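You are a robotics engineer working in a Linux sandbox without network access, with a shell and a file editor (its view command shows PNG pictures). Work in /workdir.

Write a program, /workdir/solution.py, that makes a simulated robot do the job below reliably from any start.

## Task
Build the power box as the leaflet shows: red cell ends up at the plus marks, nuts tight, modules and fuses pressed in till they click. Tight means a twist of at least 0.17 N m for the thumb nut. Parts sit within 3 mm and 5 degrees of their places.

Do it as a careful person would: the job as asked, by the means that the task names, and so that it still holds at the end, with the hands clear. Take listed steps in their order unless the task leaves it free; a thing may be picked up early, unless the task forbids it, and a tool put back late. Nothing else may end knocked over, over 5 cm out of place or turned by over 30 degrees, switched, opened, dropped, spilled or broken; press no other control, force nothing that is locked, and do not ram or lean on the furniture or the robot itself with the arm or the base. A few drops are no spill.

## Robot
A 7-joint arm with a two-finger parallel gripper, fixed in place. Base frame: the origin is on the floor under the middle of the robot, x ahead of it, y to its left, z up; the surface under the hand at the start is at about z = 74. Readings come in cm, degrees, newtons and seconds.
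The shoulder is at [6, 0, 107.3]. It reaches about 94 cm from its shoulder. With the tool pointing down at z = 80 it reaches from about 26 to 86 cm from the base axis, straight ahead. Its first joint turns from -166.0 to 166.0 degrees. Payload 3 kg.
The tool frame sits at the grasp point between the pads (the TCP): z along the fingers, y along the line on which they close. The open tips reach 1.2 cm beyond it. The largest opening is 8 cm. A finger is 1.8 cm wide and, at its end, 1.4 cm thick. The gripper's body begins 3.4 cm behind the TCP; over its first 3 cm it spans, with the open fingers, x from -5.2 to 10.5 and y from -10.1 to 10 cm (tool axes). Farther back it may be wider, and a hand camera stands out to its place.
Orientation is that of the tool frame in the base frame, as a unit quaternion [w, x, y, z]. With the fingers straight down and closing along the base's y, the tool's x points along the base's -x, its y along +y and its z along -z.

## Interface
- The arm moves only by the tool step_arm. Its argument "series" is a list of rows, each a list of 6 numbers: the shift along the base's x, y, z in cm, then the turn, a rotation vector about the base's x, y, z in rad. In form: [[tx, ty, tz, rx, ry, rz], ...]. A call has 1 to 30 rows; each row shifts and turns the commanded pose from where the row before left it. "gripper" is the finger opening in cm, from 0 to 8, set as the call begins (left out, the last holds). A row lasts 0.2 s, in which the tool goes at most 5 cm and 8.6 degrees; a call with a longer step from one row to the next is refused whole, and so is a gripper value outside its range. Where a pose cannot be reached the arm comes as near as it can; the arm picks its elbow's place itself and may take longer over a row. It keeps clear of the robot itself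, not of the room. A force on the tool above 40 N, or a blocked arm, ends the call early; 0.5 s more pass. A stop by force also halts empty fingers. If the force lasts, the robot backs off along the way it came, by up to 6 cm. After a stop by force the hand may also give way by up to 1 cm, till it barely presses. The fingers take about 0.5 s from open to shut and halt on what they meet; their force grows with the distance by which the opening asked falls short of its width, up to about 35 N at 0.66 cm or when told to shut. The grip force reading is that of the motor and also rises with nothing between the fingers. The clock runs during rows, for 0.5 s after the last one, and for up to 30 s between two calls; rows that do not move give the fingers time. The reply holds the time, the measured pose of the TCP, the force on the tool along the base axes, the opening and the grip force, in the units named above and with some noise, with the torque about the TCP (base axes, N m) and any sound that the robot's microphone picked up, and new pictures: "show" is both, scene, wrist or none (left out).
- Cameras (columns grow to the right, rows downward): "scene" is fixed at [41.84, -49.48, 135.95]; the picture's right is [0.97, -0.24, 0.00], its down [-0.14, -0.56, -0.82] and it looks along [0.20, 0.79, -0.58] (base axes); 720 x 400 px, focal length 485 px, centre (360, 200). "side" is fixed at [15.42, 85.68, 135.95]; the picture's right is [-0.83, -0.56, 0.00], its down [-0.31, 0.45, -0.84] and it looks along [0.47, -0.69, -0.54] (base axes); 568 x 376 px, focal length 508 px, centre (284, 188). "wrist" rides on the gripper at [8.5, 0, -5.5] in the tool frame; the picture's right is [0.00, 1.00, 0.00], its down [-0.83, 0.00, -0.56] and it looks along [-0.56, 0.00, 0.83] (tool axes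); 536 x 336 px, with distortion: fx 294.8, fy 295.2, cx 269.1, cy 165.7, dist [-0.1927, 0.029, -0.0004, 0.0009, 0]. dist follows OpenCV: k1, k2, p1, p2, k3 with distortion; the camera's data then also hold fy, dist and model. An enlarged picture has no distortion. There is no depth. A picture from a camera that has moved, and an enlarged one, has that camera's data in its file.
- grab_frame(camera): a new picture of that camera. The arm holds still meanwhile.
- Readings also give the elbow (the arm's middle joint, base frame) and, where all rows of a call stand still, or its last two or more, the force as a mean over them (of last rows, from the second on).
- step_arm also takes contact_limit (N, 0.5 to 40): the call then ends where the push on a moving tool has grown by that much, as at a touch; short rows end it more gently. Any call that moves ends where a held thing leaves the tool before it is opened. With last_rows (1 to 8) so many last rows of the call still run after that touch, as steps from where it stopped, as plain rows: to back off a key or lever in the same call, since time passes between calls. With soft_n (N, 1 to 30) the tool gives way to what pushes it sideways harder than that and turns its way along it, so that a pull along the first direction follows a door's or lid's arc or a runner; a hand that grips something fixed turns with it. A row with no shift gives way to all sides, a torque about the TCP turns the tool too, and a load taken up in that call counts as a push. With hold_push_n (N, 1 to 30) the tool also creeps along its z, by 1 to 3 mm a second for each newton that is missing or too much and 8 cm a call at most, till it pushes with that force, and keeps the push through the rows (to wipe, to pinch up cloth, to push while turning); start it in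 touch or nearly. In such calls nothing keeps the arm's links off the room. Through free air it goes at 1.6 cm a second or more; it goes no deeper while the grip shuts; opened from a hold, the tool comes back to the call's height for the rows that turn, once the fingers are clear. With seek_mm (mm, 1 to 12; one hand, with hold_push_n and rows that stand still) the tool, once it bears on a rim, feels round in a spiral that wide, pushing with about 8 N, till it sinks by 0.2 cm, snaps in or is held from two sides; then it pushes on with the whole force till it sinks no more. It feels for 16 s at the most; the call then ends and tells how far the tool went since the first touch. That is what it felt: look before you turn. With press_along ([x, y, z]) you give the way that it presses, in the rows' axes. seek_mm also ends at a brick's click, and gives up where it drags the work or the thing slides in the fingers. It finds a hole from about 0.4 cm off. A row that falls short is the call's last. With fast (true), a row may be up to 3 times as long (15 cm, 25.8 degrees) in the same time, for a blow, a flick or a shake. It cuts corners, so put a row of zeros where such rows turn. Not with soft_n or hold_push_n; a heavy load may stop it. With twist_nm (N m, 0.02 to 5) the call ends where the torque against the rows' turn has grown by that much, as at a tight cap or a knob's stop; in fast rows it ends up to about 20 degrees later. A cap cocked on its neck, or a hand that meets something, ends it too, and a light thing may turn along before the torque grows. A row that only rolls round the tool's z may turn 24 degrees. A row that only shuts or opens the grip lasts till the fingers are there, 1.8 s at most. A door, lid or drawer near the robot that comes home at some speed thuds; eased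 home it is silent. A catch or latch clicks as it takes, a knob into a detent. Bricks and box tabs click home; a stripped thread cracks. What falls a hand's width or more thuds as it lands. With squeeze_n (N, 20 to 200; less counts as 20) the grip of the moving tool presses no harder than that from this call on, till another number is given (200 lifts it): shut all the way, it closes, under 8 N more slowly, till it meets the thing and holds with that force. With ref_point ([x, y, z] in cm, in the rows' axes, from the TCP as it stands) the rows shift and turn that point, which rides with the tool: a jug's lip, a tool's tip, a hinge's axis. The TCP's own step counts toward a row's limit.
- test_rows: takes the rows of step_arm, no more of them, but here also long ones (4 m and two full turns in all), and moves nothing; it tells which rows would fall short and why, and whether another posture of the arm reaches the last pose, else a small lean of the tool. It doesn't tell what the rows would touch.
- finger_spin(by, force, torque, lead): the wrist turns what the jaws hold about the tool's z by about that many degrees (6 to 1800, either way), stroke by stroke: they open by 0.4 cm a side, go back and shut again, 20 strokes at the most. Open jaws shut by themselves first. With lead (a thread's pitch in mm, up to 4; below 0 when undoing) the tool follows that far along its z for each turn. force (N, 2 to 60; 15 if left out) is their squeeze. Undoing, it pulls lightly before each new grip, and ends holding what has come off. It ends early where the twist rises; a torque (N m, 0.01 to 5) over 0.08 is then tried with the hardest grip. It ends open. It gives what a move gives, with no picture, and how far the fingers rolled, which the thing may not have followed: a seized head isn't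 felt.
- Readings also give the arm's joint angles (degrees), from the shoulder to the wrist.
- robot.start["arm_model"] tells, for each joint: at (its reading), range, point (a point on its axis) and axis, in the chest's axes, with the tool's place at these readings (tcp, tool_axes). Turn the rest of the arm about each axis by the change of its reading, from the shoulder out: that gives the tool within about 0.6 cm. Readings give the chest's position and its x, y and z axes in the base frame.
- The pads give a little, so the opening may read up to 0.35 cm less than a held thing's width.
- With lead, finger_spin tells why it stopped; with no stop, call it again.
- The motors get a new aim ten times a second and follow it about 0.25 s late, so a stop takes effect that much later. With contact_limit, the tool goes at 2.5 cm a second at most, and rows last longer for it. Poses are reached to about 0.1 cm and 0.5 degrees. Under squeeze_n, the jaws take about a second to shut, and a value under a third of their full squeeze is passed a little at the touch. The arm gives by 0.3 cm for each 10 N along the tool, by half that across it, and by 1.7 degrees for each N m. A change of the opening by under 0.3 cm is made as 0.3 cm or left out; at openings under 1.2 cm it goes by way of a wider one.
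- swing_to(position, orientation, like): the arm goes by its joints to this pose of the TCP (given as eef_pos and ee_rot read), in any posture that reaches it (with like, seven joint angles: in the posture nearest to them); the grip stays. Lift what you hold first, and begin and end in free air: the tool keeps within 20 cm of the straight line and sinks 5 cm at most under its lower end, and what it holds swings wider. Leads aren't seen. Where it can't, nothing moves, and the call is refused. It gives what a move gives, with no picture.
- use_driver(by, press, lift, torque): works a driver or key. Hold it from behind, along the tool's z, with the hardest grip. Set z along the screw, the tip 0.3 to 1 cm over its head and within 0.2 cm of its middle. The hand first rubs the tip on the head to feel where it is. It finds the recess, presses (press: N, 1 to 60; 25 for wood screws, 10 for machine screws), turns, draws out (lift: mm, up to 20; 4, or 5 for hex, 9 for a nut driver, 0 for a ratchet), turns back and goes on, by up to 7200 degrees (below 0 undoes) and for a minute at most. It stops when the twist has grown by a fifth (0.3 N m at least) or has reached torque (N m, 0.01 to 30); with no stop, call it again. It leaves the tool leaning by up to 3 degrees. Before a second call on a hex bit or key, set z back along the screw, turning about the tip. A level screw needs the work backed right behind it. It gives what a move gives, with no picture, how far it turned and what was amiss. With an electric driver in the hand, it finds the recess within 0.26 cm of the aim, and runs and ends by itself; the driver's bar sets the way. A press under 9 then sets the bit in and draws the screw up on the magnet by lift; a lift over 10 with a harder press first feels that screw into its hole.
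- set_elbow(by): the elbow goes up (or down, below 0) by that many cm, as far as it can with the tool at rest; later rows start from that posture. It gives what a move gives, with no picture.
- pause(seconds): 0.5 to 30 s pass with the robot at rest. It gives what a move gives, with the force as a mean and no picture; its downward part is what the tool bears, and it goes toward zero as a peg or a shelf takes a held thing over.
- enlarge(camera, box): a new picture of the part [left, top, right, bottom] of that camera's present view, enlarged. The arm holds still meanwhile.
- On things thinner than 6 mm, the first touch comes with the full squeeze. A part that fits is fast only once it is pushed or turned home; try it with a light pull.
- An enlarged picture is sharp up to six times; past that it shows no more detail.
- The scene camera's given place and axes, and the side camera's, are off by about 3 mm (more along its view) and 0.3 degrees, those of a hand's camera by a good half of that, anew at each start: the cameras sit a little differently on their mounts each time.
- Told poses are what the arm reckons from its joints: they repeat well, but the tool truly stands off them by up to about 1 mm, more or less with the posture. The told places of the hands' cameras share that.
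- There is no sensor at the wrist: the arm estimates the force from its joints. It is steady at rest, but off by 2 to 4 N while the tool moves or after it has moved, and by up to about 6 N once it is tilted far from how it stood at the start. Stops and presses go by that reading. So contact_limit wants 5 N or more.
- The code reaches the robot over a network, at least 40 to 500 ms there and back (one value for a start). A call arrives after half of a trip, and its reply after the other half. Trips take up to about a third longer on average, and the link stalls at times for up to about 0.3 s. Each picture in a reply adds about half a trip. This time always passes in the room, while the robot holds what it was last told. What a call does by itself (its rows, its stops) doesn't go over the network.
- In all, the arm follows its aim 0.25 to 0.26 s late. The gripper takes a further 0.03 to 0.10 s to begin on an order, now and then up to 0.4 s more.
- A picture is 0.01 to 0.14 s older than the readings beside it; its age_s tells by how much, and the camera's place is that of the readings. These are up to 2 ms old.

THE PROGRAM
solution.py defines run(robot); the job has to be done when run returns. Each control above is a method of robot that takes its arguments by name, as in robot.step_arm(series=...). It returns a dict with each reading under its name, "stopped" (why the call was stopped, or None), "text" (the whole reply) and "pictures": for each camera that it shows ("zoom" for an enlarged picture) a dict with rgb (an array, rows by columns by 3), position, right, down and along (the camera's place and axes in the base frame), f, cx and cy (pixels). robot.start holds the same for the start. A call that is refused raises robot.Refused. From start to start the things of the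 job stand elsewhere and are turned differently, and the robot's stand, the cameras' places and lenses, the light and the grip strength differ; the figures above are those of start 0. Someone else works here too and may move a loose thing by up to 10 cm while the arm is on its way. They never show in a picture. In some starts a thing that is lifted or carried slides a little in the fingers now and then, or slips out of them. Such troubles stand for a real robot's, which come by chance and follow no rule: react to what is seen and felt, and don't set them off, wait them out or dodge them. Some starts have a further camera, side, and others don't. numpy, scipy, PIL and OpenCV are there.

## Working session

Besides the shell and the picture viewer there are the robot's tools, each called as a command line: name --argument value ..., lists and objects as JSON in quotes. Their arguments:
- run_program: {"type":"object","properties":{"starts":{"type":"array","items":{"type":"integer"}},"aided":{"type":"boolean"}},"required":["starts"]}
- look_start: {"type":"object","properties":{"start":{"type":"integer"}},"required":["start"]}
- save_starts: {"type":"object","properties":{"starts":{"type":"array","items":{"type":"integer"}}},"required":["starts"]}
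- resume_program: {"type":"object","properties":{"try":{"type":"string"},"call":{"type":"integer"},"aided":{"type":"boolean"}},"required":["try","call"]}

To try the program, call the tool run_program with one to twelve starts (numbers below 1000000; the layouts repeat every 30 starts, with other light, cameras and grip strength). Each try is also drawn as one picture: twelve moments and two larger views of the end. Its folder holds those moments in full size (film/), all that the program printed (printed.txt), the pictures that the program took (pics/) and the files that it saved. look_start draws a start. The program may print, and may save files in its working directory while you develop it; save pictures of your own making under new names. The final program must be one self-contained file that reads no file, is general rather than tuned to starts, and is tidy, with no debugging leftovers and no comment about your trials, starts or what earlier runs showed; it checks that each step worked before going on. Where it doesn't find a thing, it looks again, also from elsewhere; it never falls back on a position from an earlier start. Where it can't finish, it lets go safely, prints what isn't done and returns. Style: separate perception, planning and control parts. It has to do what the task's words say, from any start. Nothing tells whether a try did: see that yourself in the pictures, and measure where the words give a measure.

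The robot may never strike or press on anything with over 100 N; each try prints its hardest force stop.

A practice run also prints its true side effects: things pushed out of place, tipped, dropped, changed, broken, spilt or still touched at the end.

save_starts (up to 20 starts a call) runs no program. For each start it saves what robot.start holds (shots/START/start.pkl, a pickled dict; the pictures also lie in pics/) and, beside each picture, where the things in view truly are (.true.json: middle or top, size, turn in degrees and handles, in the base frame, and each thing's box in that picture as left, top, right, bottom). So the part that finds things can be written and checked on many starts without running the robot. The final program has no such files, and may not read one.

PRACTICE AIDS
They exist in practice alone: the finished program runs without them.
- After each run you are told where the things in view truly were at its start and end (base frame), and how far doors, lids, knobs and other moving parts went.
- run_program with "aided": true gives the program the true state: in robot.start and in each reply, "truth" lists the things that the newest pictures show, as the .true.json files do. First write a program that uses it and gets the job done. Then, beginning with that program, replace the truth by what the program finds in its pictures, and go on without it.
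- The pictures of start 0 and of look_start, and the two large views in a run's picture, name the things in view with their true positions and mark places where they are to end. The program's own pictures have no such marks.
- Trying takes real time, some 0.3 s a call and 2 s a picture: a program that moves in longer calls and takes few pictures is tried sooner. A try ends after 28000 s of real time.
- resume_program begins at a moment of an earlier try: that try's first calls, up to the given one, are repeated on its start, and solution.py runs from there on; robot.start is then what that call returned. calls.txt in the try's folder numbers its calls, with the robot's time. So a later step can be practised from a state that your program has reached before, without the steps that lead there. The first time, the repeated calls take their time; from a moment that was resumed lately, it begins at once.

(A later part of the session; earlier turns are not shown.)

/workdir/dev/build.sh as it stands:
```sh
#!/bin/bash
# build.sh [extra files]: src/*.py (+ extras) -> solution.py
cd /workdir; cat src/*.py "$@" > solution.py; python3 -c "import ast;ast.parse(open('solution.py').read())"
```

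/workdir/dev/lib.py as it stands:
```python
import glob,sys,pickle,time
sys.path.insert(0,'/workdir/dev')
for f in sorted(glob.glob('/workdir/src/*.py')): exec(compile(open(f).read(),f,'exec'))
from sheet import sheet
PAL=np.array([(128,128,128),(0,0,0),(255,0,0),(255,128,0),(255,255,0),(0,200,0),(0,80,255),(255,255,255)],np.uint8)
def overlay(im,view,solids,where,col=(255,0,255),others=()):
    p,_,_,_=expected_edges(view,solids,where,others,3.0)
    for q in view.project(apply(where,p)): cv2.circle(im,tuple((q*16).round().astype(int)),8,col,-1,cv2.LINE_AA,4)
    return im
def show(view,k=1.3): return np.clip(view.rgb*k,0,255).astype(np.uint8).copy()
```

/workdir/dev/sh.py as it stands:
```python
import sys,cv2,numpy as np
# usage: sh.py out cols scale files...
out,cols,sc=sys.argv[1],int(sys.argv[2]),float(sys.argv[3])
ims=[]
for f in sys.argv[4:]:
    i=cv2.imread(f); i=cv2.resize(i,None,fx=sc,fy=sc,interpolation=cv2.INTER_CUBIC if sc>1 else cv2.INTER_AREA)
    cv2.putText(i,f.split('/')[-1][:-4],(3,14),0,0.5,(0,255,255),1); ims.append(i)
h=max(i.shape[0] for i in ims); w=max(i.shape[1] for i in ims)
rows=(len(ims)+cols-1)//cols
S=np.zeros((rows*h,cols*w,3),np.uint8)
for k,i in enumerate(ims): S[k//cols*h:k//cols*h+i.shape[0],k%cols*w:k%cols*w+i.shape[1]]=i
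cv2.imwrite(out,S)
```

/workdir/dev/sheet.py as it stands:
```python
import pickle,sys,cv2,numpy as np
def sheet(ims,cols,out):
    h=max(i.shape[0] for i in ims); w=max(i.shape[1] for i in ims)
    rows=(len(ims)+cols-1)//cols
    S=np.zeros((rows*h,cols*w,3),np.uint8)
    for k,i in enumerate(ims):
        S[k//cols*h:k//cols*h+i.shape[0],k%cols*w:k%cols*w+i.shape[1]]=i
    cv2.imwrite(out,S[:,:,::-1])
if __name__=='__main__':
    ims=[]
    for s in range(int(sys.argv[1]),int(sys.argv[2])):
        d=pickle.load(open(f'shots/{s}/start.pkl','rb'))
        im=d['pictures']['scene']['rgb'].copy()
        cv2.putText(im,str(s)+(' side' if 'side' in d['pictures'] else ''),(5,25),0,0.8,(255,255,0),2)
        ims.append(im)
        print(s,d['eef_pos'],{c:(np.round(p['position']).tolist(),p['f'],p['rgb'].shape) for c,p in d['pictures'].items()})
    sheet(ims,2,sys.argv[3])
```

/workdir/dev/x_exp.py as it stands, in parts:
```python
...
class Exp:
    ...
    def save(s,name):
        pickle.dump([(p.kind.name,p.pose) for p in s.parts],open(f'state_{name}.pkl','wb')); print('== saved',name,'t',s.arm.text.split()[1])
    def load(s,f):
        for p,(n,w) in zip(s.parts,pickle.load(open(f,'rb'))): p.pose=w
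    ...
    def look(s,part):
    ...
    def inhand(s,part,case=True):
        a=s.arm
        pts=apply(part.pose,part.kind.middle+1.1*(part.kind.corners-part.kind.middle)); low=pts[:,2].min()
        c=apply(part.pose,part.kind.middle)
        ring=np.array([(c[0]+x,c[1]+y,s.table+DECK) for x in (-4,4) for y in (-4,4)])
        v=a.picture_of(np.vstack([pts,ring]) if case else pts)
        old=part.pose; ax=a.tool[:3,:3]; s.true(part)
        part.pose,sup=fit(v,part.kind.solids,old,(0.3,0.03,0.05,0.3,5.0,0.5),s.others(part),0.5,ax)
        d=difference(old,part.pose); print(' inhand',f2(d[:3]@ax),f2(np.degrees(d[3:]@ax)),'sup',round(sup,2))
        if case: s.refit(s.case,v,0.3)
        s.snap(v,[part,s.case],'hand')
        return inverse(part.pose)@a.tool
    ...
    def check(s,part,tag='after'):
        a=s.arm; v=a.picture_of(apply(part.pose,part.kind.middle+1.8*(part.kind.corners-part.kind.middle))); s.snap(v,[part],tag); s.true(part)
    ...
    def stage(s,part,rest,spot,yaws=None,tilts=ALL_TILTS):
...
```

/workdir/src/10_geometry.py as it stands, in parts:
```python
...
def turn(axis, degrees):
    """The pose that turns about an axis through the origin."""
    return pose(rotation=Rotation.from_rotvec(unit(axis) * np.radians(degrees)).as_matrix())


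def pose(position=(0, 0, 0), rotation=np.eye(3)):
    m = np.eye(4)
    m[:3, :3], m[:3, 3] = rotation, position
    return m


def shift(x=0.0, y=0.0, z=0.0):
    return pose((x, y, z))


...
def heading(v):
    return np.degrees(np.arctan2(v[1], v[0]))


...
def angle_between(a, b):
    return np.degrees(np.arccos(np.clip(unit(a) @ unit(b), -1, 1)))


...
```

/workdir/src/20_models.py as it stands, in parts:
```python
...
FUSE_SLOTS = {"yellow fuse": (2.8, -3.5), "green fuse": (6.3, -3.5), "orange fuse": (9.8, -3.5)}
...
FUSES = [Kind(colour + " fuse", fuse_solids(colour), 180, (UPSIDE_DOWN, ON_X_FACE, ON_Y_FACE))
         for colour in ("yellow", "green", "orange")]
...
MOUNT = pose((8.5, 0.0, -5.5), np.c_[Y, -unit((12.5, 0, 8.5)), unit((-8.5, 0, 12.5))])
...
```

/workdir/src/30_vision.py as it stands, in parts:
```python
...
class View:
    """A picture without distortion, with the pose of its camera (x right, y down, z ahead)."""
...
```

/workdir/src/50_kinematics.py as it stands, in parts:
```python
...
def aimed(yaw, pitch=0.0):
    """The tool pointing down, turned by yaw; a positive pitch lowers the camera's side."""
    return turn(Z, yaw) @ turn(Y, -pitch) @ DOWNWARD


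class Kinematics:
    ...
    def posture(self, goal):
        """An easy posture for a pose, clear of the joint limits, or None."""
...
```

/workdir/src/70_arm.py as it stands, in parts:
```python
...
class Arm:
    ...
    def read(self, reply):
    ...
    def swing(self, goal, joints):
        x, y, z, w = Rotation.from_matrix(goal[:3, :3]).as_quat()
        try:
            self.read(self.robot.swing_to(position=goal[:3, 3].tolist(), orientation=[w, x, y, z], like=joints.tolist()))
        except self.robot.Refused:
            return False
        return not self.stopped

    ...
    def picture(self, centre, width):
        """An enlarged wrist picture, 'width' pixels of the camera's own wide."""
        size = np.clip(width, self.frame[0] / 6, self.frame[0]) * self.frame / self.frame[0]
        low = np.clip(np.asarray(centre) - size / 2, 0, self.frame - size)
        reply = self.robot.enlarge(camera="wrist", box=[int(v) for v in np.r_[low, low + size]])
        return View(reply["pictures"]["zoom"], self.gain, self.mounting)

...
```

resume_program --try "022_start0" --call 38 --aided true

```text
start 0: the program crashed; ended at 108 s after 45 calls; force stops 0; side effects: none; picture: runs/024_start0/film.png
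truly, at the start (base frame, cm): power box case middle [65.7, 19.0, 79.8], turned -82.0 degrees; battery cell middle [62.2, 41.0, 77.5], turned 30.0 degrees; battery cell middle [70.8, 37.7, 75.6], turned -121.0 degrees; battery cell middle [66.1, 51.3, 75.6], turned -97.0 degrees; battery cell middle [73.3, 44.7, 77.5], turned 29.0 degrees; copper link middle [69.1, 56.4, 74.6], turned 90.0 degrees; copper link middle [50.7, 42.0, 74.6], turned 27.0 degrees; clamp plate middle [50.3, 11.5, 74.5], turned 15.0 degrees; thumb nut middle [50.6, 33.8, 74.8], turned 94.0 degrees; thumb nut middle [51.4, 22.8, 74.8], turned -38.0 degrees; yellow fuse middle [56.0, -5.2, 76.1], turned -103.0 degrees; green fuse middle [72.7, -8.0, 74.4], turned 147.0 degrees; orange fuse middle [65.3, -2.1, 74.4], turned -91.0 degrees; usb module middle [80.7, -4.1, 76.0], turned 99.0 degrees; lamp module middle [81.9, 8.4, 76.0], turned -37.0 degrees; fuse holder middle [56.0, -5.2, 75.1], turned -103.0 degrees
truly, at the end (base frame, cm): power box case middle [65.7, 19.0, 79.8], turned -82.0 degrees; battery cell middle [62.2, 41.0, 77.5], turned 30.0 degrees; battery cell middle [70.8, 37.7, 75.6], turned -121.0 degrees; battery cell middle [66.1, 51.3, 75.6], turned -97.0 degrees; battery cell middle [73.3, 44.7, 77.5], turned 29.0 degrees; copper link middle [69.1, 56.4, 74.6], turned 90.0 degrees; copper link middle [50.7, 42.0, 74.6], turned 27.0 degrees; clamp plate middle [50.3, 11.5, 74.5], turned 15.0 degrees; thumb nut middle [50.6, 33.8, 74.8], turned 94.0 degrees; thumb nut middle [51.4, 22.8, 74.8], turned -38.0 degrees; yellow fuse middle [62.6, 15.7, 78.2], turned -81.0 degrees; green fuse middle [65.1, -14.7, 74.4], turned 95.0 degrees; orange fuse middle [65.3, -2.1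, 74.4], turned -91.0 degrees; usb module middle [80.7, -4.1, 76.0], turned 99.0 degrees; lamp module middle [81.9, 8.4, 76.0], turned -37.0 degrees; fuse holder middle [56.0, -5.2, 75.1], turned -103.0 degrees
 dirs [0.1, 0.42, 0.75, 0.37]
 fit green fuse [-0.01, 0.01, 0.01] -0.2 sup 0.75
 pick green fuse yaw -213 pitch -12 open 4.9 -> yaw -270 -12
 fit green fuse [0.14, -0.02, -0.05] -0.0 sup 0.72
 at grasp [-0.06, 0.05, -0.03] [0.4, 0.1, -0.7] None
 gap 2.81 [-1.1, -1.2, -0.4] [0.01, 0.01, -0.02]
 carried [0.06, -0.06, 0.06] 2.81 None [0.3, -0.6, -1.0] []
   true-est (tool axes) [0.04, 0.04, -0.0] tilt 90 z [75.7, 76.6] yaw -89.0
 inhand [-0.02, 0.0, -0.13] [0.14, -6.21, -0.32] sup 0.97
 set down [0.0, 0.03, -0.14] [0.1, -2.0, 0.4] stopped in row 12: t
   true-est (tool axes) [0.17, -0.0, 0.11] tilt 90 z [74.0, 74.9] yaw 90.0
 dirs [0.8, 0.37, 0.13, 0.42]
 fit green fuse [0.0, -0.0, -0.01] -0.0 sup 0.81
== saved h t 78.2
 pick green fuse yaw -270 pitch 30 open 4.9 -> yaw -255 -60
 fit green fuse [0.0, -0.3, -0.0] 1.7 sup 0.04
 at grasp [0.02, 0.02, -0.06] [-0.5, -1.1, 2.0] None
 gap 0.0 [-0.1, -0.8, 0.3] [-0.01, -0.07, -0.04]
 carried [-0.06, 0.05, 0.07] 0.0 None [1.2, -0.9, -1.7] []
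LOST, now {'name': 'green fuse', 'centre': [65.1, -14.7, 74.4], 'size': [0.9, 2.9, 3.4], 'yaw': 95.0, 'tilt': 90, 'foot_top_z': [74.0, 74.9]}
 dirs [0.2, 0.43, 0.84, 0.38]
 fit green fuse [0.0, -0.0, -0.01] 0.0 sup 0.84
Traceback (most recent call last):
  File "solution.py", line 1110, in run
    e.stage(c,c.kind.rests[0],(64,-22))
    ~~~~~~~^^^^^^^^^^^^^^^^^^^^^^^^^^^^
  File "solution.py", line 1094, in stage
    s.pick(part,tr)
    ~~~~~~^^^^^^^^^
  File "solution.py", line 1038, in pick
    part.pose=parts_of([t])[0].pose; s.look(part); raise Trouble('lost')
                                                   ^^^^^^^^^^^^^^^^^^^^^
<run_path>.Trouble: lost
```

```bash
cd /workdir && python3 dev/sh.py view/a.png 3 1 runs/024_start0/v*.png
```

```text
(no output)
```

View /workdir/view/a.png

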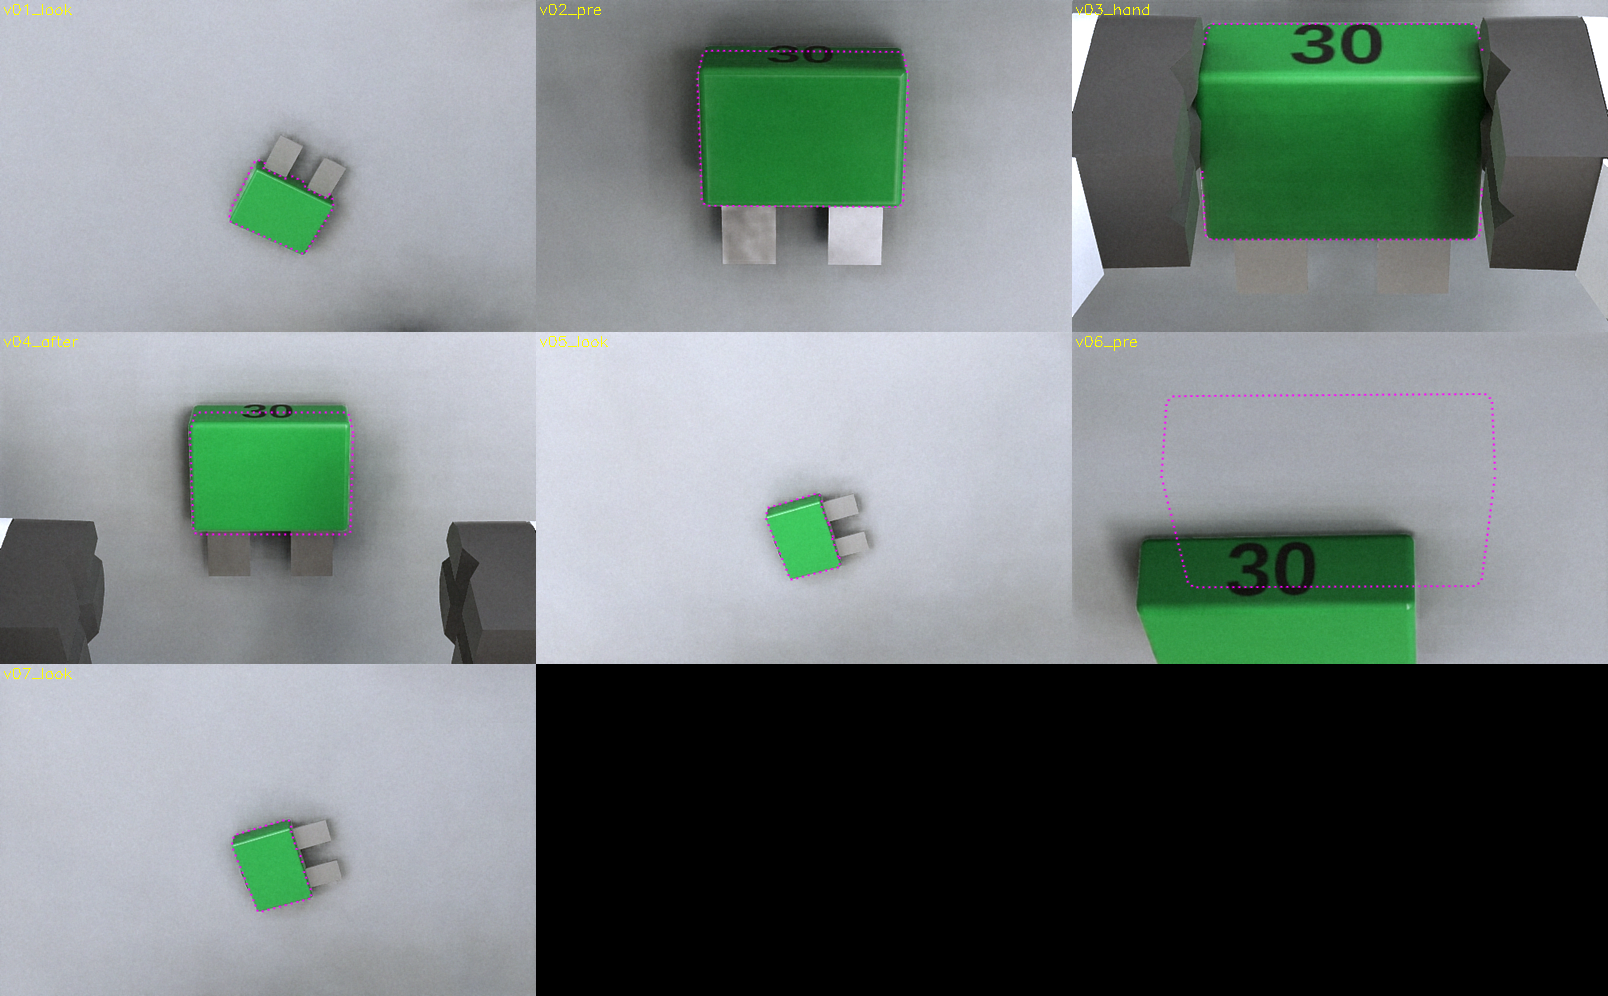

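```bash
cd /workdir
sed -i 's/(0.3,0.03,0.05,0.3,5.0,0.5)/(0.1,0.03,0.04,0.3,1.0,0.5)/' dev/x_exp.py
cat > dev/x_1.py <<'E'
def run(robot):
    e=Exp(robot); a=e.arm; e.load('/workdir/runs/024_start0/state_h.pkl')
    c=[p for p in e.parts if p.kind is FUSES[1]][0]; x,y=FUSE_SLOTS[c.kind.name]
    c.pose=shift(65.1,-14.7,74)@turn(Z,95)@c.kind.rests[2]
    e.look(c); e.save('h')
    e.stage(c,c.kind.rests[0],(64,-22))
    a.read(robot.pause(seconds=3)); e.check(c)
E
dev/build.sh dev/x_t0.py dev/x_exp.py dev/x_1.py
```

```text
(no output)
```

resume_program --try "024_start0" --call 83 --aided true

```text
start 0: the program ran to its end; ended at 141 s after 25 calls; force stops 0; side effects: none; picture: runs/025_start0/film.png
truly, at the start (base frame, cm): power box case middle [65.7, 19.0, 79.8], turned -82.0 degrees; battery cell middle [62.2, 41.0, 77.5], turned 30.0 degrees; battery cell middle [70.8, 37.7, 75.6], turned -121.0 degrees; battery cell middle [66.1, 51.3, 75.6], turned -97.0 degrees; battery cell middle [73.3, 44.7, 77.5], turned 29.0 degrees; copper link middle [69.1, 56.4, 74.6], turned 90.0 degrees; copper link middle [50.7, 42.0, 74.6], turned 27.0 degrees; clamp plate middle [50.3, 11.5, 74.5], turned 15.0 degrees; thumb nut middle [50.6, 33.8, 74.8], turned 94.0 degrees; thumb nut middle [51.4, 22.8, 74.8], turned -38.0 degrees; yellow fuse middle [56.0, -5.2, 76.1], turned -103.0 degrees; green fuse middle [72.7, -8.0, 74.4], turned 147.0 degrees; orange fuse middle [65.3, -2.1, 74.4], turned -91.0 degrees; usb module middle [80.7, -4.1, 76.0], turned 99.0 degrees; lamp module middle [81.9, 8.4, 76.0], turned -37.0 degrees; fuse holder middle [56.0, -5.2, 75.1], turned -103.0 degrees
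truly, at the end (base frame, cm): power box case middle [65.7, 19.0, 79.8], turned -82.0 degrees; battery cell middle [62.2, 41.0, 77.5], turned 30.0 degrees; battery cell middle [70.8, 37.7, 75.6], turned -121.0 degrees; battery cell middle [66.1, 51.3, 75.6], turned -97.0 degrees; battery cell middle [73.3, 44.7, 77.5], turned 29.0 degrees; copper link middle [69.1, 56.4, 74.6], turned 90.0 degrees; copper link middle [50.7, 42.0, 74.6], turned 27.0 degrees; clamp plate middle [50.3, 11.5, 74.5], turned 15.0 degrees; thumb nut middle [50.6, 33.8, 74.8], turned 94.0 degrees; thumb nut middle [51.4, 22.8, 74.8], turned -38.0 degrees; yellow fuse middle [62.6, 15.7, 78.2], turned -81.0 degrees; green fuse middle [64.0, -22.1, 75.7], turned 105.0 degrees; orange fuse middle [65.3, -2.1, 74.4], turned -91.0 degrees; usb module middle [80.7, -4.1, 76.0], turned 99.0 degrees; lamp module middle [81.9, 8.4, 76.0], turned -37.0 degrees; fuse holder middle [56.0, -5.2, 75.1], turned -103.0 degrees
 dirs [0.2, 0.42, 0.89, 0.37]
 fit green fuse [0.01, -0.0, -0.0] -0.3 sup 0.91
== saved h t 110.7
 pick green fuse yaw 89 pitch 30 open 4.9 -> yaw -255 -60
 fit green fuse [0.1, -0.11, 0.01] 0.0 sup 0.81
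 at grasp [-0.02, 0.02, 0.1] [1.3, 0.0, 1.4] None
 gap 2.81 [0.6, 1.2, 1.2] [-0.0, -0.02, -0.02]
 carried [0.07, -0.03, 0.0] 2.81 None [1.1, 0.0, 0.5] []
   true-est (tool axes) [0.06, -0.01, 0.08] tilt 0 z [75.6, 79.1] yaw 105.0
 inhand [-0.03, -0.01, 0.04] [-0.04, -1.12, -0.12] sup 0.54
 set down [0.0, -0.04, -0.21] [2.1, 1.1, 0.1] stopped in row 12: t
   true-est (tool axes) [0.05, 0.03, 0.08] tilt 0 z [74.0, 77.4] yaw 105.0
   true-est (tool axes) [0.05, 0.03, 0.08] tilt 0 z [74.0, 77.4] yaw 105.0
```

```bash
cd /workdir && python3 dev/sh.py view/a.png 3 1 runs/025_start0/v*.png
```

```text
(no output)
```

View /workdir/view/a.png

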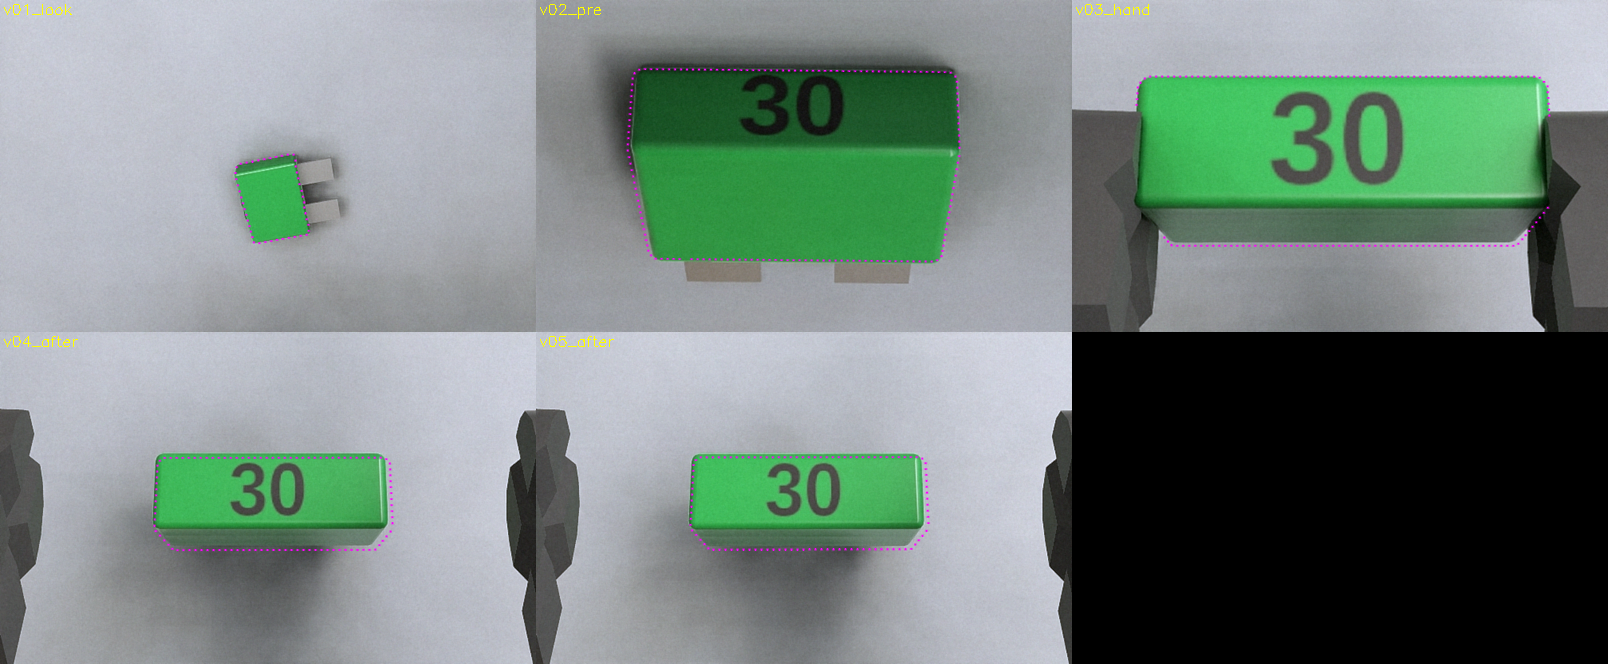

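```bash
cd /workdir
cat > dev/x_1.py <<'E'
def run(robot):
    e=Exp(robot); a=e.arm
    L=shift(97.0,17.7,87.3)@turn(Z,-88)
    for cam,tgt in (((60,18,112),(97,17.7,87)),((70,5,106),(92,4,81))):
        best=None
        for pitch in range(-20,40,5):
            R=aimed(heading(np.subtract(tgt,cam)),pitch)
            d=angle_between((R@MOUNT)[:3,:3]@np.array([0,-.14,1]),np.subtract(tgt,cam))
            if best is None or d<best[0]: best=(d,R)
        R=best[1]; goal=pose(cam-R[:3,:3]@MOUNT[:3,3],R[:3,:3]); a.swing(goal,e.K.posture(goal))
        a.picture((268,125),400); a.picture((268,125),200)
        if cam[0]==70:
            for c in ((215,100),(320,100),(215,160),(320,160)): a.picture(c,110)
E
dev/build.sh dev/x_t0.py dev/x_exp.py dev/x_1.py
```

```text
(no output)
```

run_program --starts '[0]' --aided true

```text
start 0: the program ran to its end; ended at 6 s after 10 calls; force stops 0; side effects: none; picture: runs/026_start0/film.png
truly, at the start (base frame, cm): power box case middle [65.7, 19.0, 79.8], turned -82.0 degrees; battery cell middle [62.2, 41.0, 77.5], turned 30.0 degrees; battery cell middle [70.8, 37.7, 75.6], turned -121.0 degrees; battery cell middle [66.1, 51.3, 75.6], turned -97.0 degrees; battery cell middle [73.3, 44.7, 77.5], turned 29.0 degrees; copper link middle [69.1, 56.4, 74.6], turned 90.0 degrees; copper link middle [50.7, 42.0, 74.6], turned 27.0 degrees; clamp plate middle [50.3, 11.5, 74.5], turned 15.0 degrees; thumb nut middle [50.6, 33.8, 74.8], turned 94.0 degrees; thumb nut middle [51.4, 22.8, 74.8], turned -38.0 degrees; yellow fuse middle [56.0, -5.2, 76.1], turned -103.0 degrees; green fuse middle [72.7, -8.0, 74.4], turned 147.0 degrees; orange fuse middle [65.3, -2.1, 74.4], turned -91.0 degrees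; usb module middle [80.7, -4.1, 76.0], turned 99.0 degrees; lamp module middle [81.9, 8.4, 76.0], turned -37.0 degrees; fuse holder middle [56.0, -5.2, 75.1], turned -103.0 degrees
truly, at the end (base frame, cm): power box case middle [65.7, 19.0, 79.8], turned -82.0 degrees; battery cell middle [62.2, 41.0, 77.5], turned 30.0 degrees; battery cell middle [70.8, 37.7, 75.6], turned -121.0 degrees; battery cell middle [66.1, 51.3, 75.6], turned -97.0 degrees; battery cell middle [73.3, 44.7, 77.5], turned 29.0 degrees; copper link middle [69.1, 56.4, 74.6], turned 90.0 degrees; copper link middle [50.7, 42.0, 74.6], turned 27.0 degrees; clamp plate middle [50.3, 11.5, 74.5], turned 15.0 degrees; thumb nut middle [50.6, 33.8, 74.8], turned 94.0 degrees; thumb nut middle [51.4, 22.8, 74.8], turned -38.0 degrees; yellow fuse middle [56.0, -5.2, 76.1], turned -103.0 degrees; green fuse middle [72.7, -8.0, 74.4], turned 147.0 degrees; orange fuse middle [65.3, -2.1, 74.4], turned -91.0 degrees; usb module middle [80.7, -4.1, 76.0], turned 99.0 degrees; lamp module middle [81.9, 8.4, 76.0], turned -37.0 degrees; power box leaflet middle [97.0, 17.7, 87.3], turned -88.0 degrees
```

```bash
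cd /workdir && cat > /tmp/a.py <<'E'
exec(open('/workdir/dev/lib.py').read())
P=pickle.load(open('/workdir/runs/026_start0/pics.pkl','rb'))
ims=[show(View(p[0],(1.18,1.235,1.42)),1.2)[::-1,::-1] for p in P]
print([t for t in P[0][2] if 'leaf' in t['name']])
sheet(ims,3,'/workdir/view/a.png')
E
python3 /tmp/a.py
```

```text
[{'name': 'power box leaflet', 'centre': [97.0, 17.7, 87.3], 'size': [42.0, 19.3, 26.5], 'yaw': -88.0, 'tilt': 0, 'foot_top_z': [74.0, 100.5]}]
```

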